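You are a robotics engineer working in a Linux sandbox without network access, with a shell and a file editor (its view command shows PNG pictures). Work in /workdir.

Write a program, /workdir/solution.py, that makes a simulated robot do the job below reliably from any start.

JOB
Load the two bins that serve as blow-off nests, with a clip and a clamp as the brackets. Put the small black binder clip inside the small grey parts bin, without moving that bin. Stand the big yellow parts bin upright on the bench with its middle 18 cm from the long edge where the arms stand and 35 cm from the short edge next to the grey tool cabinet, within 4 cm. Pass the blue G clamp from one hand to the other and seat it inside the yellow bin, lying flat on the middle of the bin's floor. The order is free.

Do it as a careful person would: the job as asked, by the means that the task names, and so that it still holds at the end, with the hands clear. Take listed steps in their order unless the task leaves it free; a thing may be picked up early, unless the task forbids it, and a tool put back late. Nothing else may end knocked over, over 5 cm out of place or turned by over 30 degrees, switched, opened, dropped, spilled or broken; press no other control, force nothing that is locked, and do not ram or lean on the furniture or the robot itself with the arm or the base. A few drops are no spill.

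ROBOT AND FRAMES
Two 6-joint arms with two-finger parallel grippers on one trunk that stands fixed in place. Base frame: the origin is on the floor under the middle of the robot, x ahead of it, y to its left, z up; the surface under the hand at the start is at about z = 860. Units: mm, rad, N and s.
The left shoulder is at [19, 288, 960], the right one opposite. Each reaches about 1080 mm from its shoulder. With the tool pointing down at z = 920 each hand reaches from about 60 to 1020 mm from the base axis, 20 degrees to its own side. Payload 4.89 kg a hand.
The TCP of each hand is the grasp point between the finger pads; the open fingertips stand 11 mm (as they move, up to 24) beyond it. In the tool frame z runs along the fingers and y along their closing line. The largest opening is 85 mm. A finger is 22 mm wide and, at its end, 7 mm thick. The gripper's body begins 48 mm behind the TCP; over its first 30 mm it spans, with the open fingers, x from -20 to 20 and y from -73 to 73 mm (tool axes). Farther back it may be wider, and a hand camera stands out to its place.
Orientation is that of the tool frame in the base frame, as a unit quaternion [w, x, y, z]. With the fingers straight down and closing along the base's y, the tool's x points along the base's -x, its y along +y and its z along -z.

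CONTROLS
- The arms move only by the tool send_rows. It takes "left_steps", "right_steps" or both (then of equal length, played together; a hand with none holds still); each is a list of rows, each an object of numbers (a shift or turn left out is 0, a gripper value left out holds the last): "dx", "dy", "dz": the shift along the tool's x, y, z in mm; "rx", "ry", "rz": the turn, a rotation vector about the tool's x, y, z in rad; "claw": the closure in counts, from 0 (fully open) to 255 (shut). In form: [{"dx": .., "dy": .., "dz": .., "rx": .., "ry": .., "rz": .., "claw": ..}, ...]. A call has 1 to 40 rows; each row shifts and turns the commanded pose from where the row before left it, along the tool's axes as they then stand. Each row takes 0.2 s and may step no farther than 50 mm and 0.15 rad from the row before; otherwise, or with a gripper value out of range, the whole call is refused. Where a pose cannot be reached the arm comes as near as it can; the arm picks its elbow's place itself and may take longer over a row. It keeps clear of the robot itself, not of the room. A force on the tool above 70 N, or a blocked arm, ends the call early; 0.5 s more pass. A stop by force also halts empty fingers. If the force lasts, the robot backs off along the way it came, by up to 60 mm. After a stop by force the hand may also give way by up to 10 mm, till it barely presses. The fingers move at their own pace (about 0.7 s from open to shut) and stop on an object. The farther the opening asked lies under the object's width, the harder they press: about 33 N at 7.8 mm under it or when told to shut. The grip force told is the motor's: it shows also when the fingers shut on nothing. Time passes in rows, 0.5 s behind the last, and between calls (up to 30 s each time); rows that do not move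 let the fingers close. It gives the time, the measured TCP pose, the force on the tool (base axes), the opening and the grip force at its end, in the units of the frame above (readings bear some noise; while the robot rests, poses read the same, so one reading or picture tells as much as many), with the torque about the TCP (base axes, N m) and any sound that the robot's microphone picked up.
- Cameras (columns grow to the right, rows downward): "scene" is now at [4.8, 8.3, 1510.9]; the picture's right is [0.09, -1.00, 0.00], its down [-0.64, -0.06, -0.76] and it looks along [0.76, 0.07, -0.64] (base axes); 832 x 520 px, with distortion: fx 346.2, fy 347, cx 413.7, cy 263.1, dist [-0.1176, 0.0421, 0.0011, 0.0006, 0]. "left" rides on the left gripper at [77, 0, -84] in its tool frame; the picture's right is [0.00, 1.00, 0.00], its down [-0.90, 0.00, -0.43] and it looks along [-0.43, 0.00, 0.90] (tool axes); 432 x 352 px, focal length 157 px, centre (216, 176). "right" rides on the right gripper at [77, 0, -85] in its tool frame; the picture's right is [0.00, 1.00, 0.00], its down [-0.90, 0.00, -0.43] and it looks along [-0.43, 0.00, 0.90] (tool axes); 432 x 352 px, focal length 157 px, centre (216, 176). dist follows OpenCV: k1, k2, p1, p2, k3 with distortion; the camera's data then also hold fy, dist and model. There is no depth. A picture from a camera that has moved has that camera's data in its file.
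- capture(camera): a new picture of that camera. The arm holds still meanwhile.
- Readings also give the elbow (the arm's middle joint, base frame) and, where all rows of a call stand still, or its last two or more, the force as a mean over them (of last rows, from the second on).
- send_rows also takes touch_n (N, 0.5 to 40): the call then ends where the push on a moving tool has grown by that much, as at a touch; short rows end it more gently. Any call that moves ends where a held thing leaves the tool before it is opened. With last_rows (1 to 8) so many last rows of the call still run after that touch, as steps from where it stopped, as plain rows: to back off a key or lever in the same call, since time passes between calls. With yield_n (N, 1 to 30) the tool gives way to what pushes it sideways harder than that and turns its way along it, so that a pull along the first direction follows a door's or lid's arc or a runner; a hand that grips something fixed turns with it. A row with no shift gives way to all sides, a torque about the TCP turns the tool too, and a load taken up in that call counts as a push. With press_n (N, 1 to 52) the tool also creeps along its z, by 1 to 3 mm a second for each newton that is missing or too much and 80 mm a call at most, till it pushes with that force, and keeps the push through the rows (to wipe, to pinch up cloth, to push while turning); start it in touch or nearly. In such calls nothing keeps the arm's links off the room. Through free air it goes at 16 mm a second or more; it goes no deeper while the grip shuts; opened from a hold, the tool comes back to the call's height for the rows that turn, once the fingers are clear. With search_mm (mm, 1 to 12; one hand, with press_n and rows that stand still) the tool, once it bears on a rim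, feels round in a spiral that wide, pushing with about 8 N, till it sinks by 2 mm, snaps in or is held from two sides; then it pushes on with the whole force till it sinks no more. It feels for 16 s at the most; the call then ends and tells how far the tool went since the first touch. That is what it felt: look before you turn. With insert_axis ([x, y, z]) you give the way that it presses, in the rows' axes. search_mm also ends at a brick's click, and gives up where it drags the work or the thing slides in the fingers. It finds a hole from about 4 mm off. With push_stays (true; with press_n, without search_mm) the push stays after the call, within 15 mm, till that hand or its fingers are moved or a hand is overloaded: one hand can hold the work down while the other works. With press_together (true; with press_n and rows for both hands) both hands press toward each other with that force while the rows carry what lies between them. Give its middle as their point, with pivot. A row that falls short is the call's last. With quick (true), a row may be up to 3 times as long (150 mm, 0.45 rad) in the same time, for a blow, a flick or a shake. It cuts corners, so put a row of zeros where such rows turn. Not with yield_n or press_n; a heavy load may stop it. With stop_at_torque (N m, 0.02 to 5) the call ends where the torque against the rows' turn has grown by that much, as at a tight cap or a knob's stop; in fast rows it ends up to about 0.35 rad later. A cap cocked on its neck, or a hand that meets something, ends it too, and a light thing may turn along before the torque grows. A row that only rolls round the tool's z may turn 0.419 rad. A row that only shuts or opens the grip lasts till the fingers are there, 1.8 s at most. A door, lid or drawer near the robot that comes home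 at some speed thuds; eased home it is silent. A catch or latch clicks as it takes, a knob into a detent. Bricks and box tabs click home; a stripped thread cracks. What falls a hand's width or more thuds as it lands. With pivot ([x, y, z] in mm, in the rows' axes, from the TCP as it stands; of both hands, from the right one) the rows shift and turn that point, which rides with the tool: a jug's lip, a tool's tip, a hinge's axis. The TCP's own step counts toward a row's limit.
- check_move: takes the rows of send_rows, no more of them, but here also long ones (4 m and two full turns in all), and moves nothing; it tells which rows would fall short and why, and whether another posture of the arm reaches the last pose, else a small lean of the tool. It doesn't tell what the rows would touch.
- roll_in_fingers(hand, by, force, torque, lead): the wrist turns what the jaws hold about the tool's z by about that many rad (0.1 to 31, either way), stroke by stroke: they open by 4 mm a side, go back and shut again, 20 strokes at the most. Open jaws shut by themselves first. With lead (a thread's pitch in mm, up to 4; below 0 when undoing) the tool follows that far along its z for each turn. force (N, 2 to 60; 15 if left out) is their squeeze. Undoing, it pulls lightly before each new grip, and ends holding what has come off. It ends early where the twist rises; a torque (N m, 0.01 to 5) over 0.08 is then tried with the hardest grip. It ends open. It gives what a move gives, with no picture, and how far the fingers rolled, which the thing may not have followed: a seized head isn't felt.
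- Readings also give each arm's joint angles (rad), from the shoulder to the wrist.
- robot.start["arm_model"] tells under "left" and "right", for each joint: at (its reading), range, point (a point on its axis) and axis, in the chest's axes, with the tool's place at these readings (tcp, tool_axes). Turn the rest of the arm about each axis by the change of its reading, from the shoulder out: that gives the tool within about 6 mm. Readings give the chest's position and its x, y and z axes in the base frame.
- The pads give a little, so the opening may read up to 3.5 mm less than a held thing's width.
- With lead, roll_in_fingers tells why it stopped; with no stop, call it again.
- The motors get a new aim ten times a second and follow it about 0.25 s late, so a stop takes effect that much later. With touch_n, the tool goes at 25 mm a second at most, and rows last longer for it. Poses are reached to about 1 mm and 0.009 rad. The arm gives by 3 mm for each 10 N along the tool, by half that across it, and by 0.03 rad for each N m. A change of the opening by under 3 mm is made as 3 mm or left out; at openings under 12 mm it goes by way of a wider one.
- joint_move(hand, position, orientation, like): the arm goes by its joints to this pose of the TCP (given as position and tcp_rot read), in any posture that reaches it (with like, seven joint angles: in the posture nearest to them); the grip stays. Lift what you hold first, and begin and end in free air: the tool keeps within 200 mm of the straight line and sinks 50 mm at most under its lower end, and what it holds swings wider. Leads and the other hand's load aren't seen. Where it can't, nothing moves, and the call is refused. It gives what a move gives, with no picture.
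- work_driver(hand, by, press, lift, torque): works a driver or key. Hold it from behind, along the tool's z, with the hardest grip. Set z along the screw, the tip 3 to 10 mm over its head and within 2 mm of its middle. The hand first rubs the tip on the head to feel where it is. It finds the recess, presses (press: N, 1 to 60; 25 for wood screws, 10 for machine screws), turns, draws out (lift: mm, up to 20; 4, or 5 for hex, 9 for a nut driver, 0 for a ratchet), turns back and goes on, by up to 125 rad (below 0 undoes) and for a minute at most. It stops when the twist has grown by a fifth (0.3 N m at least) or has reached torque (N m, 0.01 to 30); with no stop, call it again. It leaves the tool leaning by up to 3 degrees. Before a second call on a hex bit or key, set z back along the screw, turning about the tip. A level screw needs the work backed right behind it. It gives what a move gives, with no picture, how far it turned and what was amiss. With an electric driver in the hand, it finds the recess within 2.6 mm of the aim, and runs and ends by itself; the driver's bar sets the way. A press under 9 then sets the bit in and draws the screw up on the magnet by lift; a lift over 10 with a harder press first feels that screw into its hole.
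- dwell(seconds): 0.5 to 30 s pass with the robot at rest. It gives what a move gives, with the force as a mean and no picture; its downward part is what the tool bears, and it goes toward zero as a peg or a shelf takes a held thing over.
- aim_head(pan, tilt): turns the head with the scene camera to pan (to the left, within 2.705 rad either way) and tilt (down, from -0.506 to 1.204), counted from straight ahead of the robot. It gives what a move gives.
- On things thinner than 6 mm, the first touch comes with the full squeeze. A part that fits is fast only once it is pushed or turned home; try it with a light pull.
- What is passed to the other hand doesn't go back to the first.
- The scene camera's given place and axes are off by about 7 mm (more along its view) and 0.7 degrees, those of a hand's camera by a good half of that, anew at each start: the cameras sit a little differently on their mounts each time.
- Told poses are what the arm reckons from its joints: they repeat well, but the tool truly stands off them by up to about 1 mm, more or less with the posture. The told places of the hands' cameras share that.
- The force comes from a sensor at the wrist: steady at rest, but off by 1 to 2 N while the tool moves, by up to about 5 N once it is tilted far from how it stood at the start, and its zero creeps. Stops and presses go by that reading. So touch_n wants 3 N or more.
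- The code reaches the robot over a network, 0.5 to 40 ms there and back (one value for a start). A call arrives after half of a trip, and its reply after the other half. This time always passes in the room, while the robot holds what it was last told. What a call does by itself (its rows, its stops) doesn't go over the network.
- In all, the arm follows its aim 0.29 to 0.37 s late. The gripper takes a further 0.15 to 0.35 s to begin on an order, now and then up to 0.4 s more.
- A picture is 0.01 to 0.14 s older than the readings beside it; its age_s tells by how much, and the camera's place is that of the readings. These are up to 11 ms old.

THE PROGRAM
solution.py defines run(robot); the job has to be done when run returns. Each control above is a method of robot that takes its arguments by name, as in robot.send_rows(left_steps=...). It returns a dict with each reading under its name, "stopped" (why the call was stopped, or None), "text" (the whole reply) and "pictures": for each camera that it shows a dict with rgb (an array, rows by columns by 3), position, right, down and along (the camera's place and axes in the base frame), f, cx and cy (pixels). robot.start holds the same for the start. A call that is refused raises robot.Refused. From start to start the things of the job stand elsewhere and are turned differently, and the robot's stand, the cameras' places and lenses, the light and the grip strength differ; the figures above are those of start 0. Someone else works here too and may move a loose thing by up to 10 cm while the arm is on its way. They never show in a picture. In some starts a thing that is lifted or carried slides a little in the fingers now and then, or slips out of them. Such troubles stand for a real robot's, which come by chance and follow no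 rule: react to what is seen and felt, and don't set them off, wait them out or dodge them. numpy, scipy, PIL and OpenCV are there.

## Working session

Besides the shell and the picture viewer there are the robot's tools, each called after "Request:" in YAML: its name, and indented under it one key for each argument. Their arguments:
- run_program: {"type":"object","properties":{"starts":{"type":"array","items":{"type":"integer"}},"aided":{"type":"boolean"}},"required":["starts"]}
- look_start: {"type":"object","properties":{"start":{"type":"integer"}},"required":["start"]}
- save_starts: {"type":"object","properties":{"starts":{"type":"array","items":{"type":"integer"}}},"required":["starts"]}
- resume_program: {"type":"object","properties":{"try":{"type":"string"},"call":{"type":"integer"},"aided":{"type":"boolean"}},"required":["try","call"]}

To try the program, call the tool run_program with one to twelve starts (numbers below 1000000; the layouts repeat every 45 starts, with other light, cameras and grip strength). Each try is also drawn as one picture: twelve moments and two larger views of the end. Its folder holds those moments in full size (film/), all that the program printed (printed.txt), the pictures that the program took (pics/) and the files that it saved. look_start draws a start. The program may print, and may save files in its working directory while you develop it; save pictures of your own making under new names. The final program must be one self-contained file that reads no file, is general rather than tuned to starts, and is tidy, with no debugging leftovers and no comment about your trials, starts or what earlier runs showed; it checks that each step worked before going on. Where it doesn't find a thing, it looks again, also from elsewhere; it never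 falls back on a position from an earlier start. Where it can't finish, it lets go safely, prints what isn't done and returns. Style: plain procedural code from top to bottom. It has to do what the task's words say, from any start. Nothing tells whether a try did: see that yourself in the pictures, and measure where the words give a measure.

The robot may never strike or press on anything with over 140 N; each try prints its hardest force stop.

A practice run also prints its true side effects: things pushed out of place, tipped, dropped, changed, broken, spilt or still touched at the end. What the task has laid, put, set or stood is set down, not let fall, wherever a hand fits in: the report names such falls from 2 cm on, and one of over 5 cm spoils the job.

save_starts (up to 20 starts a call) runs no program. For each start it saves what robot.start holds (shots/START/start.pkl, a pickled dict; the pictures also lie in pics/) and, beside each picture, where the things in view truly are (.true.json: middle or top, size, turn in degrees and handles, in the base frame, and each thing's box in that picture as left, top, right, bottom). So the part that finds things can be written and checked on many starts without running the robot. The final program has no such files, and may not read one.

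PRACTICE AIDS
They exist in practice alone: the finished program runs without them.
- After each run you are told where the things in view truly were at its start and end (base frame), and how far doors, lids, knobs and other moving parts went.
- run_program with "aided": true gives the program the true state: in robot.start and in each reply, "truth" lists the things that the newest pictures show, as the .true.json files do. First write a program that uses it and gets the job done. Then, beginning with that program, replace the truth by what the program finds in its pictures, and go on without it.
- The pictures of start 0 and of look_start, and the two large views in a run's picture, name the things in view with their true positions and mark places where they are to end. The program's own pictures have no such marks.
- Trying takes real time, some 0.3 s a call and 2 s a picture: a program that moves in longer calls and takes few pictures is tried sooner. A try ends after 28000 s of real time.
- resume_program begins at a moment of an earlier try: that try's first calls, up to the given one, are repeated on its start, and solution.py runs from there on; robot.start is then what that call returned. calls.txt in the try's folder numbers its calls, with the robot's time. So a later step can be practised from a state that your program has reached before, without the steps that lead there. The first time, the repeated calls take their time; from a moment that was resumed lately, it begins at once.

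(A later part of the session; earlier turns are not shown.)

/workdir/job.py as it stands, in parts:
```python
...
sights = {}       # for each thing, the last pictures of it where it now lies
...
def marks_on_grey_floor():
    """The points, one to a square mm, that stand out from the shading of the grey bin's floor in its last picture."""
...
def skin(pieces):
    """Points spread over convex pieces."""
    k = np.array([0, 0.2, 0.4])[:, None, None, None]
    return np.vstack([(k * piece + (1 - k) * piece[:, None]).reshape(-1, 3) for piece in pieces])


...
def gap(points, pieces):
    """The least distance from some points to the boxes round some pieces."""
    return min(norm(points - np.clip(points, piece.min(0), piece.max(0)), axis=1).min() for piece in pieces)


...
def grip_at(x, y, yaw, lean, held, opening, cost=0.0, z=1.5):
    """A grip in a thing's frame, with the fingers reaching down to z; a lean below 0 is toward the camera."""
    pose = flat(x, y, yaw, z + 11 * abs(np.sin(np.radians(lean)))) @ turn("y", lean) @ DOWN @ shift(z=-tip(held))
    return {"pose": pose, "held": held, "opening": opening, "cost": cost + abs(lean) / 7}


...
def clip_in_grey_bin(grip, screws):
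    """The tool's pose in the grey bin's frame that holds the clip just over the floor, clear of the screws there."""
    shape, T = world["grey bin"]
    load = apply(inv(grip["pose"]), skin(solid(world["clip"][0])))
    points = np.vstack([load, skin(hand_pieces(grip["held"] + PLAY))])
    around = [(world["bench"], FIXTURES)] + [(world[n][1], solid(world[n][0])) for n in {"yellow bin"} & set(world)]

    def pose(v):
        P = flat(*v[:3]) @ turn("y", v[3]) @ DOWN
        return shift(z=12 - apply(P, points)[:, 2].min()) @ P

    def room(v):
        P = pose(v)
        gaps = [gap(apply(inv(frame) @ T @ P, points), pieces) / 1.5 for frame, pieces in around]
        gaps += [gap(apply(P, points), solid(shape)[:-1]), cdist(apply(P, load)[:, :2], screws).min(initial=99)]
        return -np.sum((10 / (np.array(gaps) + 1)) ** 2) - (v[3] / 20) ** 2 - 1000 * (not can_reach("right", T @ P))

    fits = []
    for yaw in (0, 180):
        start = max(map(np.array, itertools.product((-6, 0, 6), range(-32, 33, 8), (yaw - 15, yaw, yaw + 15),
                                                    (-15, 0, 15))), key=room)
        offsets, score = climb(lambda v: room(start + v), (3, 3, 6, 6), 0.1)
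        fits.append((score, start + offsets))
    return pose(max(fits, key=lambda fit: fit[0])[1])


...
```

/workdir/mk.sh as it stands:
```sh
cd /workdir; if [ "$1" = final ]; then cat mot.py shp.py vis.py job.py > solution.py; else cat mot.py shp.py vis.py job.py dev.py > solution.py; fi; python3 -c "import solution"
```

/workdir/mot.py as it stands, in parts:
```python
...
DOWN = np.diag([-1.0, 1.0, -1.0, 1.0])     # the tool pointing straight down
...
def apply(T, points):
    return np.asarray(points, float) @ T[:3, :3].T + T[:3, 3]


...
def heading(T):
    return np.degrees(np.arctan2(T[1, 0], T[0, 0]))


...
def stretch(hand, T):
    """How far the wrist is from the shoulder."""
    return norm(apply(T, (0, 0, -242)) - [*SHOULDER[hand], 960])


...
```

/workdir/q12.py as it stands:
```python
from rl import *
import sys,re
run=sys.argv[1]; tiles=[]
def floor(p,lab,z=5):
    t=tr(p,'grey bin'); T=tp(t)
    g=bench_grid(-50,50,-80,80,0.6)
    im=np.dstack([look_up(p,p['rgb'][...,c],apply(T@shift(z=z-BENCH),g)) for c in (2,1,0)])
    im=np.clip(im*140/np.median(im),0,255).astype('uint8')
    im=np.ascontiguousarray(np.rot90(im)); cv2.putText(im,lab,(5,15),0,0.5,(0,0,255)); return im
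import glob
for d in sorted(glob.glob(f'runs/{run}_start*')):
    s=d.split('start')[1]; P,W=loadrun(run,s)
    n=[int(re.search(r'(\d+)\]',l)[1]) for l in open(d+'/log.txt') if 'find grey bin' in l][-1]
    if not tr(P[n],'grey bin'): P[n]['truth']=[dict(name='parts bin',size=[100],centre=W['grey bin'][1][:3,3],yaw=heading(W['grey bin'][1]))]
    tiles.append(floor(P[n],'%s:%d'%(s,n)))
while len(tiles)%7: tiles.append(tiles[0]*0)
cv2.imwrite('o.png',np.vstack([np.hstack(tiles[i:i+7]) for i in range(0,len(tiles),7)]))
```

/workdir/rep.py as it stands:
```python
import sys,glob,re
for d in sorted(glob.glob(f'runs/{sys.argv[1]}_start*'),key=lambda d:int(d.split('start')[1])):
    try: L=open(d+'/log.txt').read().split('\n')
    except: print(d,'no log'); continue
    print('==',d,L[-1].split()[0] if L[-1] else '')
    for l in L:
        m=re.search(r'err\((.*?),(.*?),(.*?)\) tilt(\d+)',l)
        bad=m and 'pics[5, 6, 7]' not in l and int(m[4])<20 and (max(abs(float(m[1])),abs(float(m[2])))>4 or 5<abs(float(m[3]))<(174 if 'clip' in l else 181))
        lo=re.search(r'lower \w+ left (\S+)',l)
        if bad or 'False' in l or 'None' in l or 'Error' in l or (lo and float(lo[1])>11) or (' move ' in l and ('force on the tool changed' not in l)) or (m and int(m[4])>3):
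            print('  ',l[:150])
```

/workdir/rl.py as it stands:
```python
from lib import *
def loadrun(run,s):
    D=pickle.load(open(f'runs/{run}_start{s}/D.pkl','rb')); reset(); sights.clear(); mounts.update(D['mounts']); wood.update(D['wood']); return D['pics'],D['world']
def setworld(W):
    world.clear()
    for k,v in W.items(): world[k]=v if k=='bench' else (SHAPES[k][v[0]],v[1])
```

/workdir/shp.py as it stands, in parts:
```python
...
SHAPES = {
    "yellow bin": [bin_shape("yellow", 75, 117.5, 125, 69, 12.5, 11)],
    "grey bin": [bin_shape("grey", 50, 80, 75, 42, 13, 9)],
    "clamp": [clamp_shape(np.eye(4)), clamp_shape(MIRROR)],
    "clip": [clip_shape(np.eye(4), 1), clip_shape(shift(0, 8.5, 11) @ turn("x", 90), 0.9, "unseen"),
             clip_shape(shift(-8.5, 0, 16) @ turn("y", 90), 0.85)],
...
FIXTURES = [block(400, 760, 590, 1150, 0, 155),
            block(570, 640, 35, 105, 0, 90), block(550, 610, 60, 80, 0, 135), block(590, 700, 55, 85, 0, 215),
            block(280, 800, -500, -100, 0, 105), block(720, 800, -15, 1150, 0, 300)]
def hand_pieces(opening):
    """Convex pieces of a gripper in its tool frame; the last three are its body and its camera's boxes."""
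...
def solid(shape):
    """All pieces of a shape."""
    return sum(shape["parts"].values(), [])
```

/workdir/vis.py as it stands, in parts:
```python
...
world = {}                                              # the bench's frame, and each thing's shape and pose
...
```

Request:
run_program:
  starts: [49,53,59,64,70,72,73,74]
  aided: true

```text
start 49: the program ran to its end; ended at 319 s after 145 calls; force stops 0; side effects: none; picture: runs/017_start49/film.png
truly, at the start (base frame, mm): binder clip middle [582.0, 82.0, 868.0], turned -48.0 degrees; parts bin middle [748.0, -273.0, 897.0], turned 76.0 degrees; parts bin middle [505.0, -144.0, 922.0], turned -156.0 degrees; workbench front strip top [460.0, 500.0, 860.0], turned -90.0 degrees; g clamp middle [525.0, 288.0, 873.0], turned -101.0 degrees
truly, at the end (base frame, mm): binder clip middle [780.0, -297.0, 872.0], turned 170.0 degrees; parts bin middle [748.0, -273.0, 897.0], turned 76.0 degrees; parts bin middle [510.0, 0.0, 923.0], turned 0.0 degrees; workbench front strip top [460.0, 500.0, 860.0], turned -90.0 degrees; g clamp middle [507.0, 1.0, 877.0], turned -90.0 degrees; yellow disc left wing middle [626.0, -109.0, 861.0], turned to -0.0 degrees (shut 0.0, open 50.0); yellow scoring disc middle [657.0, -120.0, 861.0], turned 110.0 degrees
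truly, parts that move: blue disc right wing turns from 0 (shut) to 50 (open) degrees: -0 at the start, -0 to -0 on the way, -0 at the end; blue disc right tip turns from 0 (shut) to 50 (open) degrees: -0 at the start, -0 to -0 on the way, -0 at the end; blue disc left wing turns from 0 (shut) to 50 (open) degrees: -0 at the start, -0 to -0 on the way, -0 at the end; blue disc left tip turns from 0 (shut) to 50 (open) degrees: -0 at the start, -0 to -0 on the way, -0 at the end; hand wheel turns from 0 (shut) to 360 (open) degrees: -0 at the start, -0 to -0 on the way, -0 at the end; right anvil wheel turns from 0 (shut) to 360 (open) degrees: -0 at the start, -0 to -0 on the way, -0 at the end; right feed wheel turns from 0 (shut) to 360 (open) degrees: -0 at the start, -0 to -0 on the way, -0 at the end; right wheel carriage slides from -30 (shut) to 22 (open) mm: 0 at the start, 0 to 0 on the way, 0 at the end

start 53: the program ran to its end; ended at 330 s after 138 calls; force stops 0; side effects: none; picture: runs/017_start53/film.png
truly, at the start (base frame, mm): binder clip middle [509.0, 76.0, 868.0], turned 5.0 degrees; parts bin middle [903.0, -229.0, 897.0], turned 91.0 degrees; parts bin middle [474.0, -177.0, 922.0], turned 135.0 degrees; workbench front strip top [460.0, 450.0, 860.0], turned -90.0 degrees; g clamp middle [494.0, 379.0, 873.0], turned 28.0 degrees
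truly, at the end (base frame, mm): binder clip middle [919.0, -221.0, 875.0], turned -12.0 degrees; parts bin middle [903.0, -229.0, 897.0], turned 91.0 degrees; parts bin middle [511.0, -49.0, 923.0], turned 0.0 degrees; workbench front strip top [460.0, 450.0, 860.0], turned -90.0 degrees; g clamp middle [507.0, -48.0, 877.0], turned -90.0 degrees; yellow disc left wing middle [626.0, -159.0, 861.0], turned to -0.0 degrees (shut 0.0, open 50.0); yellow scoring disc middle [657.0, -170.0, 861.0], turned 110.0 degrees; light test card middle [635.0, 780.0, 860.0], its own corners [[608.0, 823.0, 860.0], [614.0, 733.0, 860.0], [662.0, 737.0, 860.0], [656.0, 827.0, 860.0]], 100% lying open; yellow disc left tip middle [630.0, -134.0, 861.0], turned to -0.0 degrees (shut 0.0, open 50.0); yellow disc right tip middle [655.0, -125.0, 861.0], turned to -0.0 degrees (shut 0.0, open 50.0); yellow disc right wing middle [674.0, -141.0, 861.0], turned to -0.0 degrees (shut 0.0, open 50.0)
truly, parts that move: yellow disc right tip turns from 0 (shut) to 50 (open) degrees: -0 at the start, -0 to -0 on the way, -0 at the end; yellow disc right wing turns from 0 (shut) to 50 (open) degrees: -0 at the start, -0 to -0 on the way, -0 at the end; blue disc right wing turns from 0 (shut) to 50 (open) degrees: -0 at the start, -0 to -0 on the way, -0 at the end; blue disc left wing turns from 0 (shut) to 50 (open) degrees: -0 at the start, -0 to -0 on the way, -0 at the end; blue disc right tip turns from 0 (shut) to 50 (open) degrees: -0 at the start, -0 to -0 on the way, -0 at the end; blue disc left tip turns from 0 (shut) to 50 (open) degrees: -0 at the start, -0 to -0 on the way, -0 at the end; right anvil wheel turns from 0 (shut) to 360 (open) degrees: -0 at the start, -0 to -0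 on the way, -0 at the end; hand wheel turns from 0 (shut) to 360 (open) degrees: -0 at the start, -0 to -0 on the way, -0 at the end

start 59: the simulator could not run this start; take another

start 64: the program ran to its end; ended at 314 s after 140 calls; force stops 0; side effects: none; picture: runs/017_start64/film.png
truly, at the start (base frame, mm): binder clip middle [389.0, 275.0, 868.0], turned 126.0 degrees; parts bin middle [763.0, -231.0, 897.0], turned 115.0 degrees; parts bin middle [458.0, -189.0, 922.0], turned 132.0 degrees; workbench front strip top [460.0, 550.0, 860.0], turned -90.0 degrees; g clamp middle [487.0, 391.0, 873.0], turned -172.0 degrees
truly, at the end (base frame, mm): binder clip middle [798.0, -218.0, 872.0], turned -139.0 degrees; parts bin middle [763.0, -231.0, 897.0], turned 115.0 degrees; parts bin middle [511.0, 47.0, 923.0], turned 0.0 degrees; workbench front strip top [460.0, 550.0, 860.0], turned -90.0 degrees; g clamp middle [506.0, 48.0, 877.0], turned -89.0 degrees
truly, parts that move: blue disc right wing turns from 0 (shut) to 50 (open) degrees: -0 at the start, -0 to -0 on the way, -0 at the end; blue disc right tip turns from 0 (shut) to 50 (open) degrees: -0 at the start, -0 to -0 on the way, -0 at the end; blue disc left wing turns from 0 (shut) to 50 (open) degrees: -0 at the start, -0 to -0 on the way, -0 at the end; blue disc left tip turns from 0 (shut) to 50 (open) degrees: -0 at the start, -0 to -0 on the way, -0 at the end; yellow disc left tip turns from 0 (shut) to 50 (open) degrees: -0 at the start, -0 to -0 on the way, -0 at the end; yellow disc right tip turns from 0 (shut) to 50 (open) degrees: -0 at the start, -0 to -0 on the way, -0 at the end; hand wheel turns from 0 (shut) to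 360 (open) degrees: -0 at the start, -0 to -0 on the way, -0 at the end; yellow disc left wing turns from 0 (shut) to 50 (open) degrees: -0 at the start, -0 to -0 on the way, -0 at the end

start 70: the program ran to its end; ended at 309 s after 139 calls; force stops 0; side effects: none; picture: runs/017_start70/film.png
truly, at the start (base frame, mm): binder clip middle [522.0, 16.0, 868.0], turned 10.0 degrees; parts bin middle [775.0, -213.0, 897.0], turned 0.0 degrees; parts bin middle [426.0, -183.0, 922.0], turned 69.0 degrees; workbench front strip top [410.0, 550.0, 860.0], turned -90.0 degrees; g clamp middle [397.0, 410.0, 873.0], turned -117.0 degrees; yellow disc left wing middle [576.0, -59.0, 861.0], turned to -0.0 degrees (shut 0.0, open 50.0); yellow scoring disc middle [607.0, -70.0, 861.0], turned 110.0 degrees; yellow disc left tip middle [580.0, -34.0, 861.0], turned to -0.0 degrees (shut 0.0, open 50.0); small hex key middle [592.0, 169.0, 861.0], turned -75.0 degrees; blue disc right wing middle [596.0, 198.0, 861.0], turned to -0.0 degrees (shut 0.0, open 50.0); yellow disc right tip middle [605.0, -25.0, 861.0], turned to -0.0 degrees (shut 0.0, open 50.0); yellow disc right wing middle [624.0, -41.0, 861.0], turned to -0.0 degrees (shut 0.0, open 50.0); blue scoring disc middle [601.0, 231.0, 861.0], turned -50.0 degrees; blue disc right tip middle [619.0, 190.0, 861.0], turned to -0.0 degrees (shut 0.0, open 50.0); blue disc left tip middle [639.0, 206.0, 861.0], turned to -0.0 degrees (shut 0.0, open 50.0); blue disc left wing middle [635.0, 231.0, 861.0], turned to -0.0 degrees (shut 0.0, open 50.0)
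truly, at the end (base frame, mm): parts bin middle [775.0, -213.0, 897.0], turned 0.0 degrees; parts bin middle [459.0, 51.0, 923.0], turned 0.0 degrees; workbench front strip top [410.0, 550.0, 860.0], turned -90.0 degrees; g clamp middle [453.0, 50.0, 877.0], turned -90.0 degrees; left anvil wheel middle [750.0, 689.0, 912.0], turned to -0.0 degrees (shut 0.0, open 360.0); plain shaft middle [750.0, 550.0, 912.0], turned to -0.0 degrees (shut 0.0, open 360.0); grooved roller middle [750.0, 541.0, 912.0], turned to -0.0 degrees (shut 0.0, open 360.0); roller sleeve middle [750.0, 541.0, 912.0], slid to 0.0 (shut 0.0, open 55.0)
truly, parts that move: yellow disc left wing turns from 0 (shut) to 50 (open) degrees: -0 at the start, -0 to -0 on the way, -0 at the end; yellow disc left tip turns from 0 (shut) to 50 (open) degrees: -0 at the start, -0 to -0 on the way, -0 at the end; blue disc right wing turns from 0 (shut) to 50 (open) degrees: -0 at the start, -0 to -0 on the way, -0 at the end; yellow disc right tip turns from 0 (shut) to 50 (open) degrees: -0 at the start, -0 to -0 on the way, -0 at the end; yellow disc right wing turns from 0 (shut) to 50 (open) degrees: -0 at the start, -0 to -0 on the way, -0 at the end; blue disc right tip turns from 0 (shut) to 50 (open) degrees: -0 at the start, -0 to -0 on the way, -0 at the end; blue disc left tip turns from 0 (shut) to 50 (open) degrees: -0 at the start, -0 to -0 on the way, -0 at the end; blue disc left wing turns from 0 (shut) to 50 (open) degrees: -0 at the start, -0 to -0 on the way, -0 at the end

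start 72: the program ran to its end; ended at 325 s after 141 calls; force stops 0; side effects: none; picture: runs/017_start72/film.png
truly, at the start (base frame, mm): binder clip middle [589.0, 200.0, 868.0], turned -54.0 degrees; parts bin middle [875.0, -263.0, 897.0], turned 0.0 degrees; parts bin middle [480.0, -225.0, 922.0], turned -115.0 degrees; workbench front strip top [510.0, 500.0, 860.0], turned -90.0 degrees; g clamp middle [471.0, 375.0, 873.0], turned 128.0 degrees; yellow disc left wing middle [676.0, -109.0, 861.0], turned to -0.0 degrees (shut 0.0, open 50.0); yellow disc left tip middle [680.0, -84.0, 861.0], turned to -0.0 degrees (shut 0.0, open 50.0)
truly, at the end (base frame, mm): parts bin middle [875.0, -263.0, 897.0], turned 0.0 degrees; parts bin middle [556.0, -1.0, 923.0], turned 0.0 degrees; workbench front strip top [510.0, 500.0, 860.0], turned -90.0 degrees; g clamp middle [553.0, -2.0, 877.0], turned -90.0 degrees
truly, parts that move: yellow disc left wing turns from 0 (shut) to 50 (open) degrees: -0 at the start, -0 to -0 on the way, -0 at the end; yellow disc left tip turns from 0 (shut) to 50 (open) degrees: -0 at the start, -0 to -0 on the way, -0 at the end; blue disc right wing turns from 0 (shut) to 50 (open) degrees: -0 at the start, -0 to -0 on the way, -0 at the end; blue disc right tip turns from 0 (shut) to 50 (open) degrees: -0 at the start, -0 to -0 on the way, -0 at the end; blue disc left wing turns from 0 (shut) to 50 (open) degrees: -0 at the start, -0 to -0 on the way, -0 at the end; blue disc left tip turns from 0 (shut) to 50 (open) degrees: -0 at the start, -0 to -0 on the way, -0 at the end; hand wheel turns from 0 (shut) to 360 (open) degrees: -0 at the start, -0 to -0 on the way, -0 at the end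; yellow disc right tip turns from 0 (shut) to 50 (open) degrees: -0 at the start, -0 to -0 on the way, -0 at the end

start 73: the program ran to its end; ended at 330 s after 152 calls; force stops 0; side effects: none; picture: runs/017_start73/film.png
truly, at the start (base frame, mm): binder clip middle [605.0, 7.0, 868.0], turned -149.0 degrees; parts bin middle [817.0, -282.0, 897.0], turned 58.0 degrees; parts bin middle [491.0, -163.0, 922.0], turned 69.0 degrees; workbench front strip top [510.0, 500.0, 860.0], turned -90.0 degrees; g clamp middle [564.0, 459.0, 873.0], turned -147.0 degrees; yellow disc left wing middle [676.0, -109.0, 861.0], turned to -0.0 degrees (shut 0.0, open 50.0); yellow disc left tip middle [680.0, -84.0, 861.0], turned to -0.0 degrees (shut 0.0, open 50.0)
truly, at the end (base frame, mm): binder clip middle [842.0, -312.0, 872.0], turned 151.0 degrees; parts bin middle [817.0, -282.0, 897.0], turned 58.0 degrees; parts bin middle [558.0, 3.0, 923.0], turned 0.0 degrees; workbench front strip top [510.0, 500.0, 860.0], turned -90.0 degrees; g clamp middle [553.0, 2.0, 877.0], turned -90.0 degrees
truly, parts that move: yellow disc left wing turns from 0 (shut) to 50 (open) degrees: -0 at the start, -0 to -0 on the way, -0 at the end; yellow disc left tip turns from 0 (shut) to 50 (open) degrees: -0 at the start, -0 to -0 on the way, -0 at the end; blue disc right wing turns from 0 (shut) to 50 (open) degrees: -0 at the start, -0 to -0 on the way, -0 at the end; blue disc right tip turns from 0 (shut) to 50 (open) degrees: -0 at the start, -0 to -0 on the way, -0 at the end; blue disc left wing turns from 0 (shut) to 50 (open) degrees: -0 at the start, -0 to -0 on the way, -0 at the end; blue disc left tip turns from 0 (shut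) to 50 (open) degrees: -0 at the start, -0 to -0 on the way, -0 at the end; hand wheel turns from 0 (shut) to 360 (open) degrees: -0 at the start, -0 to -0 on the way, -0 at the end; right anvil wheel turns from 0 (shut) to 360 (open) degrees: -0 at the start, -0 to -0 on the way, -0 at the end

start 74: the program ran to its end; ended at 323 s after 140 calls; force stops 0; side effects: none; picture: runs/017_start74/film.png
truly, at the start (base frame, mm): binder clip middle [422.0, 200.0, 868.0], turned 2.0 degrees; parts bin middle [844.0, -243.0, 897.0], turned -7.0 degrees; parts bin middle [522.0, -212.0, 922.0], turned -102.0 degrees; workbench front strip top [510.0, 450.0, 860.0], turned -90.0 degrees; g clamp middle [507.0, 423.0, 873.0], turned 117.0 degrees; yellow disc left wing middle [676.0, -159.0, 861.0], turned to -0.0 degrees (shut 0.0, open 50.0); yellow disc left tip middle [680.0, -134.0, 861.0], turned to -0.0 degrees (shut 0.0, open 50.0); yellow scoring disc middle [707.0, -170.0, 861.0], turned 110.0 degrees; yellow disc right tip middle [705.0, -125.0, 861.0], turned to -0.0 degrees (shut 0.0, open 50.0); yellow disc right wing middle [724.0, -141.0, 861.0], turned to -0.0 degrees (shut 0.0, open 50.0)
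truly, at the end (base frame, mm): parts bin middle [844.0, -243.0, 897.0], turned -7.0 degrees; parts bin middle [557.0, -52.0, 923.0], turned 0.0 degrees; workbench front strip top [510.0, 450.0, 860.0], turned -90.0 degrees; g clamp middle [554.0, -52.0, 877.0], turned -90.0 degrees; yellow disc left wing middle [676.0, -159.0, 861.0], turned to -0.0 degrees (shut 0.0, open 50.0)
truly, parts that move: yellow disc left wing turns from 0 (shut) to 50 (open) degrees: -0 at the start, -0 to -0 on the way, -0 at the end; yellow disc left tip turns from 0 (shut) to 50 (open) degrees: -0 at the start, -0 to -0 on the way, -0 at the end; yellow disc right tip turns from 0 (shut) to 50 (open) degrees: -0 at the start, -0 to -0 on the way, -0 at the end; yellow disc right wing turns from 0 (shut) to 50 (open) degrees: -0 at the start, -0 to -0 on the way, -0 at the end; blue disc right wing turns from 0 (shut) to 50 (open) degrees: -0 at the start, -0 to -0 on the way, -0 at the end; blue disc left wing turns from 0 (shut) to 50 (open) degrees: -0 at the start, -0 to -0 on the way, -0 at the end; blue disc right tip turns from 0 (shut) to 50 (open) degrees: -0 at the start, -0 to -0 on the way, -0 at the end; blue disc left tip turns from 0 (shut) to 50 (open) degrees: -0 at the start, -0 to -0 on the way, -0 at the end
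```

```bash
cd /workdir; rm -rf runs/017_start59; python3 rep.py 017 | cut -c1-170; cat runs/017_start*/printed.txt | head; python3 q12.py 017
```

```text
== runs/017_start49 315
     171 still_there yellow bin False pics[20] 
     171 pick right yellow bin False w40.0 
== runs/017_start53 326
      66 find clip True pics[9] v0 (511,64,860|-0) q0.91 err(1.0,1.0,-5.2) tilt0 
== runs/017_start64 310
      95 move right to (743,-98,926|-56) off [-0.1  0.6  3. ] 0deg w32.0 F[-0.2, 0.9, 0.5]  
== runs/017_start70 305
== runs/017_start72 321
      56 move right to (848,-287,1105|30) off [-0.3 -0.8 -3.5] 1deg w85.2 F[0.1, 0.5, -0.5]  
== runs/017_start73 326
     142 move left to (550,323,876|-90) off [0.3 0.6 3. ] 1deg w75.6 F[-1.9, 1.3, 2.9]  
     148 move left to (550,324,929|-90) off [-0.1  0.1 -3.2] 0deg w85.2 F[-0.3, 0.8, -0.1]  
     177 move right to (521,-95,1016|159) off [-0.5 -0.6  0.3] 0deg w0.0 F[-0.2, 0.1, -0.3] stopped in row 4 (right hand): the held thing left the tool; 
     177 carry yellow bin False w0.0 
     184 put_aside == None 
     254 move right to (550,270,1105|-87) off [ 3.2 -0.1  0.5] 0deg w41.5 F[0.7, 0.6, 0.3]  
== runs/017_start74 319
```

View /workdir/o.png

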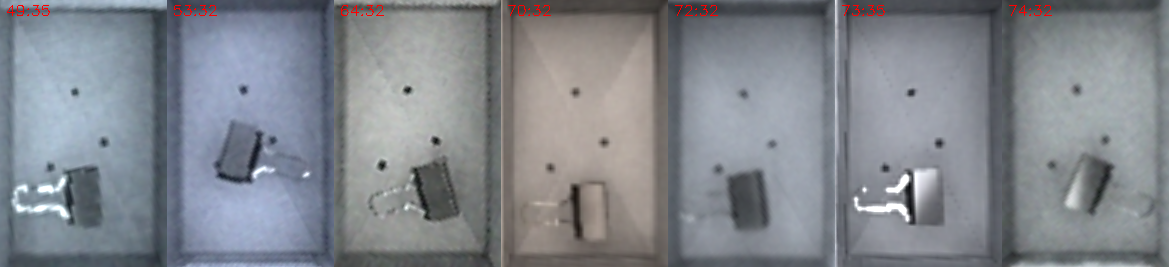

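```bash
cd /workdir && grep -h "clip_in_grey\|lower right" runs/017_start*/log.txt | cut -c1-120 | head -30; awk '$1>=165 && $1<=225' runs/017_start73/log.txt | cut -c1-150
```

```text
   75 clip_in_grey_bin (9,-34,43|9) 
  100 lower right left -0.1 w32.0 F[0.4, 0.5, 0.5] 
  206 lower right left 1.3 w2.9 F[2.2, 0.0, 0.7] 
  289 lower right left 8.3 w20.9 F[0.2, 0.9, -4.3] 
   84 clip_in_grey_bin (-6,-16,39|-13) 
  109 lower right left 1.1 w31.9 F[0.4, 0.2, 3.2] 
  206 lower right left 0.9 w2.9 F[1.1, 0.0, 0.6] 
  294 lower right left 7.8 w20.8 F[-0.6, -0.2, -2.1] 
   84 clip_in_grey_bin (14,-33,46|-171) 
  108 lower right left 0.6 w32.0 F[-0.1, 0.2, 0.4] 
  200 lower right left 0.4 w2.8 F[0.2, 0.1, -0.4] 
  284 lower right left 8.0 w20.8 F[0.2, -0.9, -3.9] 
   75 clip_in_grey_bin (7,-36,51|13) 
  106 lower right left 0.4 w32.0 F[-0.3, -1.1, 0.6] 
  195 lower right left 1.1 w2.8 F[0.9, 0.1, 0.0] 
  279 lower right left 7.5 w20.8 F[-0.7, -0.6, -1.7] 
   85 clip_in_grey_bin (5,-36,51|9) 
  112 lower right left -0.1 w32.0 F[0.5, -0.4, 0.4] 
  207 lower right left 0.9 w2.8 F[-0.6, -0.5, -1.6] 
  289 lower right left 8.1 w20.8 F[0.2, 0.4, -1.5] 
   73 clip_in_grey_bin (11,-35,48|9) 
   96 lower right left -0.4 w31.9 F[0.9, 1.1, -0.1] 
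  214 lower right left 6.0 w2.9 F[-0.2, 0.6, -1.0] 
  299 lower right left 7.8 w20.9 F[2.6, 1.1, -1.4] 
   87 clip_in_grey_bin (0,-33,41|164) 
  112 lower right left 0.3 w32.4 F[0.2, 0.0, 0.2] 
  208 lower right left 1.3 w2.7 F[-1.0, -0.4, 0.2] 
  292 lower right left 7.6 w20.7 F[-1.1, -0.5, -1.1] 
  169 still_there yellow bin True pics[18, 19, 20] v0 (494,-163,860|68) q0.98 err(0.9,-2.8,-0.5) tilt0 
  175 pick right yellow bin True w2.9 
  175 route (521,-95,1016|159) (632,-1,1016|90) (632,-1,1015|90) (632,-1,1015|90) 
  177 move right to (521,-95,1016|159) off [-0.5 -0.6  0.3] 0deg w0.0 F[-0.2, 0.1, -0.3] stopped in row 4 (right hand): the held thing left the tool; 
  177 carry yellow bin False w0.0 
  184 put_aside == None 
  187 find yellow bin True pics[21] v0 (495,-163,860|69) q0.97 err(1.4,-2.5,-0.3) tilt0 
  187 best_grip right yellow bin (74,0,123|90) lean[-0. -0.] held3 open40 
  190 still_there yellow bin True pics[21, 22] v0 (495,-162,860|69) q0.97 err(1.9,-3.0,-0.1) tilt0 
  195 still_there yellow bin True pics[21, 22, 23] v0 (495,-162,860|69) q0.98 err(1.6,-2.8,-0.1) tilt0 
  201 pick right yellow bin True w3.1 
  201 route (522,-94,1015|159) (632,-1,1015|90) (632,-1,1015|90) (632,-1,1015|90) 
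  210 carry yellow bin True w3.1 
  214 move right to (632,-1,983|90) off [0.5 0.2 6. ] 1deg w2.9 F[-0.2, 0.6, -1.0] stopped in row 10 (right hand): the force on the tool changed by as
  214 lower right left 6.0 w2.9 F[-0.2, 0.6, -1.0] 
  225 find yellow bin True pics[24] v0 (560,3,860|-0) q0.95 err(1.7,-0.0,-0.4) tilt0 
  225 stand_bin == True 
```

```bash
cd /workdir && cat > q15.py <<'E'
from rl import *
import glob,re,sys
from multiprocessing import Pool
C={}
for d in sorted(glob.glob('runs/01[1-7]_start*')):
    run,s=re.search(r'(\d+)_start(\d+)',d).groups(); C[int(s)%45]=(run,s)
SC=np.array([(x+dx,y+dy) for x,y in ((-5,27),(12,-4),(-20,-19)) for dx in (-2,0,2) for dy in (-2,0,2)])
def one(k):
    P,W=loadrun(*C[k]); setworld(P[10]['world']); out=[]
    world['clip']=(SHAPES['clip'][0],world['clip'][1])
    for yaw in (90,-90):
        g=grip_at(0,0,yaw,0,32,54,0,3); Pz=clip_in_grey_bin(g,SC); sh,T=world['grey bin']
        load=apply(Pz@inv(g['pose']),skin(solid(world['clip'][0]))); hand=apply(Pz,skin(hand_pieces(42)))
        fx=gap(apply(inv(world['bench'])@T,hand),FIXTURES)
        out.append('(%3.0f,%3.0f|%4.0f) lean%3.0f scr%4.1f wall%4.1f/%4.1f fix%3.0f st%3.0f'%(*Pz[:2,3],heading(Pz@DOWN),np.degrees(np.arccos(-Pz[2,2])),cdist(load[:,:2],SC).min(),gap(load,solid(sh)[:-1]),gap(hand,solid(sh)[:-1]),fx,stretch('right',T@Pz)))
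    return '%2d %4.0f %4.0f %4.0f '%(k,*T[:2,3],heading(T))+' | '.join(out[:int(sys.argv[1])])
with Pool(2) as p:
    for l in p.map(one,sorted(C)): print(l)
E
python3 q15.py 1
```

```text
 0  824 -263    0 (  5,-36|-170) lean 22 scr12.4 wall17.8/ 8.6 fix 24 st710
 1  750 -291   31 ( 12,-32|-171) lean 11 scr 9.2 wall14.8/ 8.7 fix 56 st711
 2  730 -202  -31 ( 12,-32|-171) lean 10 scr 9.3 wall14.7/ 8.5 fix100 st679
 3  734 -233  161 ( 12,-32|-171) lean 10 scr 8.9 wall15.2/ 8.7 fix 51 st767
 4  748 -273   76 ( 12,-32|-171) lean 10 scr 9.1 wall15.0/ 8.7 fix 30 st749
 5  674 -254  161 ( 13,-32|-171) lean 13 scr 9.8 wall12.8/ 8.8 fix159 st718
 6  697 -257  -87 ( -0,-20|  11) lean  3 scr 4.8 wall 6.2/10.3 fix129 st663
 7  877 -213    1 (  4,-36|-167) lean 23 scr11.1 wall17.7/ 8.7 fix 21 st765
 8  903 -228   92 (  4,-19|  12) lean 17 scr 4.2 wall 7.5/ 5.8 fix 13 st905
 9  790 -254   63 ( 12,-32|-171) lean 11 scr 8.9 wall14.8/ 8.9 fix 34 st781
10  767 -296  109 ( 11,-32|-170) lean  5 scr 9.2 wall17.8/ 7.0 fix 15 st777
11  781 -261 -163 ( 12,-32|-171) lean 10 scr 8.9 wall15.4/ 8.7 fix 57 st786
12  662 -283  101 ( 12,-32|-171) lean 11 scr 9.2 wall14.8/ 8.5 fix122 st681
13  746 -255 -139 ( 12,-32|-170) lean 13 scr 9.7 wall13.6/ 8.6 fix 91 st747
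15  681 -275 -109 ( 12,-32|-171) lean  9 scr 9.3 wall15.5/ 8.3 fix 91 st647
16  739 -197  175 ( 12,-32|-171) lean 10 scr 9.3 wall15.0/ 8.4 fix 85 st779
17  815 -272  -64 ( 12,-32|-171) lean 11 scr 9.3 wall14.9/ 8.6 fix 77 st746
18  690 -287  130 ( 12,-32|-171) lean  9 scr 9.2 wall15.7/ 8.3 fix 58 st713
19  762 -231  115 ( 12,-32|-171) lean  8 scr 9.2 wall15.8/ 8.2 fix 34 st790
20  792 -282    1 ( 12,-34|-171) lean 19 scr11.1 wall11.4/ 9.0 fix 25 st698
21  677 -247  105 ( 12,-32|-171) lean 10 scr 9.1 wall15.3/ 8.5 fix 65 st704
22  699 -273 -138 ( 12,-32|-170) lean 11 scr 9.4 wall14.3/ 8.6 fix 86 st693
23  773 -214   -0 (  5,-36|-166) lean 22 scr10.9 wall17.0/ 8.6 fix 24 st669
24  703 -252   11 ( 12,-32|-171) lean 10 scr 9.3 wall15.0/ 8.4 fix 71 st659
25  774 -213    0 (  5,-36|-167) lean 22 scr11.2 wall16.7/ 8.6 fix 23 st670
26  663 -255  141 ( 12,-32|-171) lean 10 scr 9.3 wall15.0/ 8.5 fix 87 st697
27  877 -263    1 (  1,-36|-171) lean 22 scr11.7 wall16.7/ 8.7 fix 24 st755
28  818 -282   58 ( 10,-32|-171) lean 13 scr 9.3 wall15.7/ 8.8 fix 25 st795
29  845 -243   -7 (  0,-31| -21) lean  4 scr 7.9 wall 6.7/ 6.7 fix 37 st828
```

```bash
cd /workdir && cat > q16.py <<'E'
from rl import *
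import glob,re,sys
SC=np.array([(-5,27),(12,-4),(-20,-19)])
for d in sorted(glob.glob('runs/01[4-7]_start*')):
    run,s=re.search(r'(\d+)_start(\d+)',d).groups()
    P,W=loadrun(run,s)
    l=[l for l in open(d+'/log.txt')]; i=[k for k,x in enumerate(l) if 'marks_on' in x][0]
    n=int(re.search(r'(\d+)\]',l[i-1])[1]); setworld(P[n+1]['world']); sights['grey bin']=[P[n]]
    m=marks_on_grey_floor(); D=cdist(m,SC)
    print(run,s,len(m),(D<6).sum(0),'other',(D.min(1)>=6).sum(), m[D.min(1)>=6][::15].astype(int).tolist()[:4])
E
python3 q16.py; grep -n "" runs/017_start53/log.txt | sed -n 6,16p | cut -c1-150
```

```text
014 0 81 [20 30 31] other 0 []
014 20 77 [21 25 31] other 0 []
014 23 42 [11 17 14] other 0 []
014 24 64 [16 22 26] other 0 []
014 25 80 [24 30 26] other 0 []
014 7 68 [16 21 31] other 0 []
014 8 84 [30 25 29] other 0 []
015 21 110 [34 36 40] other 0 []
015 26 85 [27 28 30] other 0 []
015 27 99 [30 30 39] other 0 []
015 28 82 [23 28 31] other 0 []
015 29 83 [20 32 31] other 0 []
015 8 93 [41 25 27] other 0 []
016 24 64 [20 21 23] other 0 []
016 26 85 [27 27 31] other 0 []
016 27 99 [32 33 34] other 0 []
016 28 83 [21 30 32] other 0 []
017 49 81 [25 27 29] other 0 []
017 53 78 [32 26 20] other 0 []
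017 64 103 [27 40 36] other 0 []
017 70 76 [21 27 28] other 0 []
017 72 76 [22 27 27] other 0 []
017 73 90 [27 30 33] other 0 []
017 74 76 [20 22 34] other 0 []
6:   60 find grey bin True pics[8] v0 (903,-228,860|92) q0.95 err(1.1,-0.1,0.6) tilt0 
7:   60 marks_on_grey_floor 78 
8:   66 find clip True pics[9] v0 (511,64,860|-0) q0.91 err(1.0,1.0,-5.2) tilt0 
9:   66 best_grip right clip (0,0,27|90) lean[-0. -0.] held32 open54 
10:   73 still_there clip True pics[9, 10] v0 (510,63,860|7) q0.88 err(-0.2,0.6,2.4) tilt0 
11:   78 still_there clip True pics[9, 10, 11] v0 (510,63,860|6) q0.93 err(-0.2,0.7,1.2) tilt0 
12:   84 pick right clip True w31.9 
13:   84 clip_in_grey_bin (-6,-16,39|-13) 
14:   84 route (510,62,924|96) (840,-139,924|96) (840,-139,1033|96) (919,-233,1033|78) 
15:   99 carry clip True w31.9 
16:   99 still_there grey bin True pics[8, 12] v0 (903,-228,860|91) q0.92 err(0.5,0.4,0.1) tilt0 
```

```bash
cd /workdir && python3 - <<'E'
s=open('job.py').read()
a='''        gaps += [gap(apply(P, points), solid(shape)[:-1]), cdist(apply(P, load)[:, :2], screws).min(initial=99)]
'''
b='''        gaps.append(gap(apply(P, points), solid(shape)[:-1]))
        gaps.append(max(0, cdist(apply(P, load)[:, :2], screws).min(initial=99) - 2))
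'''
assert a in s; s=s.replace(a,b)
a='''        start = max(map(np.array, itertools.product((-6, 0, 6), range(-32, 33, 8), (yaw - 15, yaw, yaw + 15),
                                                    (-15, 0, 15))), key=room)
'''
b='''        guesses = itertools.product(range(-24, 25, 6), range(-32, 17, 8), (yaw - 15, yaw, yaw + 15), (-20, 0, 20))
        start = max(map(np.array, guesses), key=room)
'''
assert a in s; s=s.replace(a,b)
open('job.py','w').write(s)
E
sh mk.sh; time python3 q15.py 2 | cut -c1-150
```

```text
 0  824 -263    0 ( 10,-36|-170) lean 23 scr13.0 wall12.3/ 8.9 fix 22 st710 | ( 13,-36|   9) lean 21 scr13.7 wall10.2/ 8.3 fix 24 st722
 1  750 -291   31 ( 15,-34|-171) lean 15 scr11.7 wall10.6/ 7.9 fix 57 st700 | ( 15,-34|   9) lean 15 scr11.6 wall10.5/ 8.0 fix 58 st700
 2  730 -202  -31 ( 15,-34|-171) lean 14 scr11.4 wall10.7/ 8.0 fix100 st667 | ( 15,-34|   9) lean 14 scr11.5 wall10.7/ 7.9 fix100 st667
 3  734 -233  161 ( 15,-34|-171) lean 16 scr11.9 wall 9.9/ 8.0 fix 49 st786 | ( 22,-36|   1) lean 12 scr10.7 wall 6.6/ 6.5 fix 21 st767
 4  748 -273   76 ( 15,-34|-171) lean 15 scr11.4 wall10.6/ 8.1 fix 28 st747 | ( 14,-33|   9) lean 14 scr11.1 wall11.2/ 8.1 fix 28 st747
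 5  674 -254  161 ( 15,-34|-171) lean 16 scr11.5 wall10.0/ 8.3 fix161 st726 | ( 15,-35|   9) lean 18 scr12.7 wall 9.0/ 8.0 fix128 st731
 6  697 -257  -87 (  0,-28|  -5) lean  2 scr 6.9 wall 5.4/ 9.1 fix133 st653 | ( -2,-28| 174) lean  3 scr 7.3 wall 5.5/ 9.7 fix 96 st659
 7  877 -213    1 (  6,-36|-168) lean 25 scr11.8 wall14.6/ 9.1 fix 23 st758 | ( 12,-36|   9) lean 21 scr13.5 wall11.3/ 8.3 fix 20 st781
 8  903 -228   92 ( 18,-39| 174) lean 17 scr 9.4 wall 6.8/ 6.8 fix 15 st905 | (-17,  6|-178) lean 35 scr 6.6 wall 3.1/ 3.0 fix 28 st899
 9  790 -254   63 ( 15,-34|-171) lean 15 scr11.4 wall10.6/ 8.1 fix 32 st777 | ( 15,-34|   9) lean 15 scr11.6 wall10.5/ 8.0 fix 32 st777
10  767 -296  109 ( 12,-33|-170) lean  6 scr10.0 wall17.2/ 6.9 fix 14 st778 | (  8,-34|   8) lean  5 scr 9.9 wall10.3/ 6.6 fix 21 st765
11  781 -261 -163 ( 15,-34|-171) lean 16 scr11.6 wall10.0/ 8.2 fix 53 st807 | ( 15,-34|   9) lean 15 scr11.7 wall10.5/ 7.9 fix 54 st803
12  662 -283  101 ( 15,-34|-171) lean 15 scr11.7 wall10.5/ 7.9 fix119 st686 | ( 15,-34|   9) lean 15 scr11.5 wall10.5/ 8.1 fix117 st686
13  746 -255 -139 ( 15,-34|-171) lean 15 scr11.7 wall10.5/ 7.9 fix 92 st751 | ( 15,-34|   9) lean 15 scr11.8 wall10.5/ 7.9 fix 92 st753
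15  681 -275 -109 ( 15,-34|-171) lean 14 scr11.7 wall10.5/ 7.9 fix103 st653 | ( 15,-34|   9) lean 15 scr11.5 wall10.6/ 8.1 fix114 st654
16  739 -197  175 ( 15,-34|-170) lean 17 scr11.9 wall 9.5/ 8.3 fix 79 st802 | ( 17,-37|   3) lean 19 scr12.1 wall 7.8/ 7.8 fix 42 st808
17  815 -272  -64 ( 15,-34|-171) lean 15 scr11.5 wall10.7/ 8.0 fix 80 st739 | ( 15,-34|   9) lean 15 scr11.4 wall10.5/ 8.2 fix 81 st738
18  690 -287  130 ( 15,-34|-171) lean 15 scr11.5 wall10.6/ 8.0 fix 50 st727 | ( 15,-34|   9) lean 15 scr11.7 wall10.6/ 7.8 fix 36 st727
19  762 -231  115 ( 15,-34|-171) lean 14 scr11.7 wall10.6/ 7.7 fix 29 st799 | ( 15,-34|   9) lean 14 scr11.4 wall11.2/ 7.8 fix 30 st798
20  792 -282    1 ( 14,-36|-170) lean 21 scr13.9 wall 8.8/ 8.2 fix 29 st692 | ( 15,-34|   9) lean 16 scr12.2 wall 9.9/ 7.8 fix 41 st714
21  677 -247  105 ( 15,-34|-171) lean 16 scr11.6 wall 9.9/ 8.2 fix 60 st710 | ( 15,-34|   9) lean 15 scr11.2 wall10.7/ 8.2 fix 60 st709
22  699 -273 -138 ( 15,-34|-171) lean 15 scr11.5 wall10.4/ 8.1 fix 86 st702 | ( 15,-34|   9) lean 15 scr11.6 wall10.5/ 8.0 fix 86 st701
23  773 -214   -0 (  9,-36|-167) lean 23 scr11.9 wall12.0/ 8.9 fix 22 st669 | (  9,-37|  10) lean 21 scr13.3 wall13.6/ 8.2 fix 26 st680
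24  703 -252   11 ( 15,-34|-171) lean 15 scr12.0 wall10.2/ 7.8 fix 78 st642 | ( 15,-34|   9) lean 15 scr11.3 wall10.6/ 8.2 fix 92 st643
25  774 -213    0 ( 10,-36|-167) lean 24 scr12.0 wall11.5/ 9.1 fix 23 st667 | ( 11,-36|  10) lean 21 scr13.6 wall11.8/ 8.2 fix 24 st683
26  663 -255  141 ( 15,-34|-171) lean 16 scr11.8 wall 9.9/ 8.1 fix 77 st714 | ( 14,-33|   9) lean 14 scr11.1 wall11.4/ 8.0 fix 36 st708
27  877 -263    1 ( 10,-36|-170) lean 25 scr12.9 wall11.1/ 9.4 fix 20 st753 | ( 11,-36|  10) lean 21 scr13.2 wall12.2/ 8.3 fix 21 st771
28  818 -282   58 ( 14,-34|-171) lean 17 scr11.8 wall10.9/ 8.2 fix 25 st791 | ( 14,-34|   9) lean 17 scr11.7 wall10.9/ 8.2 fix 24 st791
29  845 -243   -7 ( 18,-39| 176) lean 18 scr10.2 wall 7.3/ 7.4 fix 26 st760 | ( 15,-34|   9) lean 16 scr12.0 wall 9.6/ 8.1 fix 50 st763
real	3m15.631s
user	5m49.903s
sys	0m0.526s
```

```bash
cd /workdir && python3 - <<'E'
s=open('job.py').read()
a='''        gaps.append(max(0, cdist(apply(P, load)[:, :2], screws).min(initial=99) - 2))
'''
b='''        gaps.append(max(0, 1.6 * cdist(apply(P, load)[:, :2], screws).min(initial=99) - 4))
'''
assert a in s; s=s.replace(a,b)
open('job.py','w').write(s)
E
sh mk.sh; sed -i 's/p.map(one,sorted(C))/p.map(one,[0,1,3,6,8,10,20,29])/' q15.py; python3 q15.py 2 | cut -c1-150
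```

```text
 0  824 -263    0 (  5,-36|-170) lean 22 scr11.8 wall17.4/ 8.8 fix 23 st711 | ( 10,-34|  10) lean 20 scr10.7 wall13.1/ 9.3 fix 24 st724
 1  750 -291   31 ( 13,-32|-171) lean 12 scr 9.4 wall13.6/ 8.7 fix 58 st706 | ( 12,-32|   9) lean  9 scr 9.3 wall15.3/ 8.3 fix 56 st714
 3  734 -233  161 ( 13,-33|-170) lean 13 scr10.1 wall12.8/ 8.4 fix 50 st777 | ( 12,-32|   9) lean  8 scr 9.5 wall15.8/ 7.9 fix 24 st760
 6  697 -257  -87 ( -0,-28|  -5) lean  2 scr 6.7 wall 5.6/ 9.2 fix134 st653 | ( -1,-28| 175) lean  0 scr 6.6 wall 5.9/ 9.4 fix 90 st656
 8  903 -228   92 ( 18,-38| 174) lean 16 scr 8.1 wall 7.6/ 7.5 fix 16 st905 | (-18,  7| 180) lean 33 scr 5.8 wall 3.6/ 3.6 fix 27 st902
10  767 -296  109 ( 11,-32|-171) lean  6 scr 8.7 wall17.4/ 7.6 fix 14 st777 | (  8,-33|   8) lean  6 scr 9.1 wall10.0/ 7.0 fix 21 st765
20  792 -282    1 ( 14,-33|-170) lean 19 scr10.6 wall10.2/ 9.4 fix 24 st699 | ( 13,-32|  10) lean 12 scr 9.6 wall13.4/ 8.7 fix 37 st725
29  845 -243   -7 (  1,-33| -21) lean  5 scr 8.6 wall 6.3/ 6.3 fix 34 st831 | ( 13,-32|   9) lean 10 scr 9.6 wall14.5/ 8.3 fix 46 st785
```

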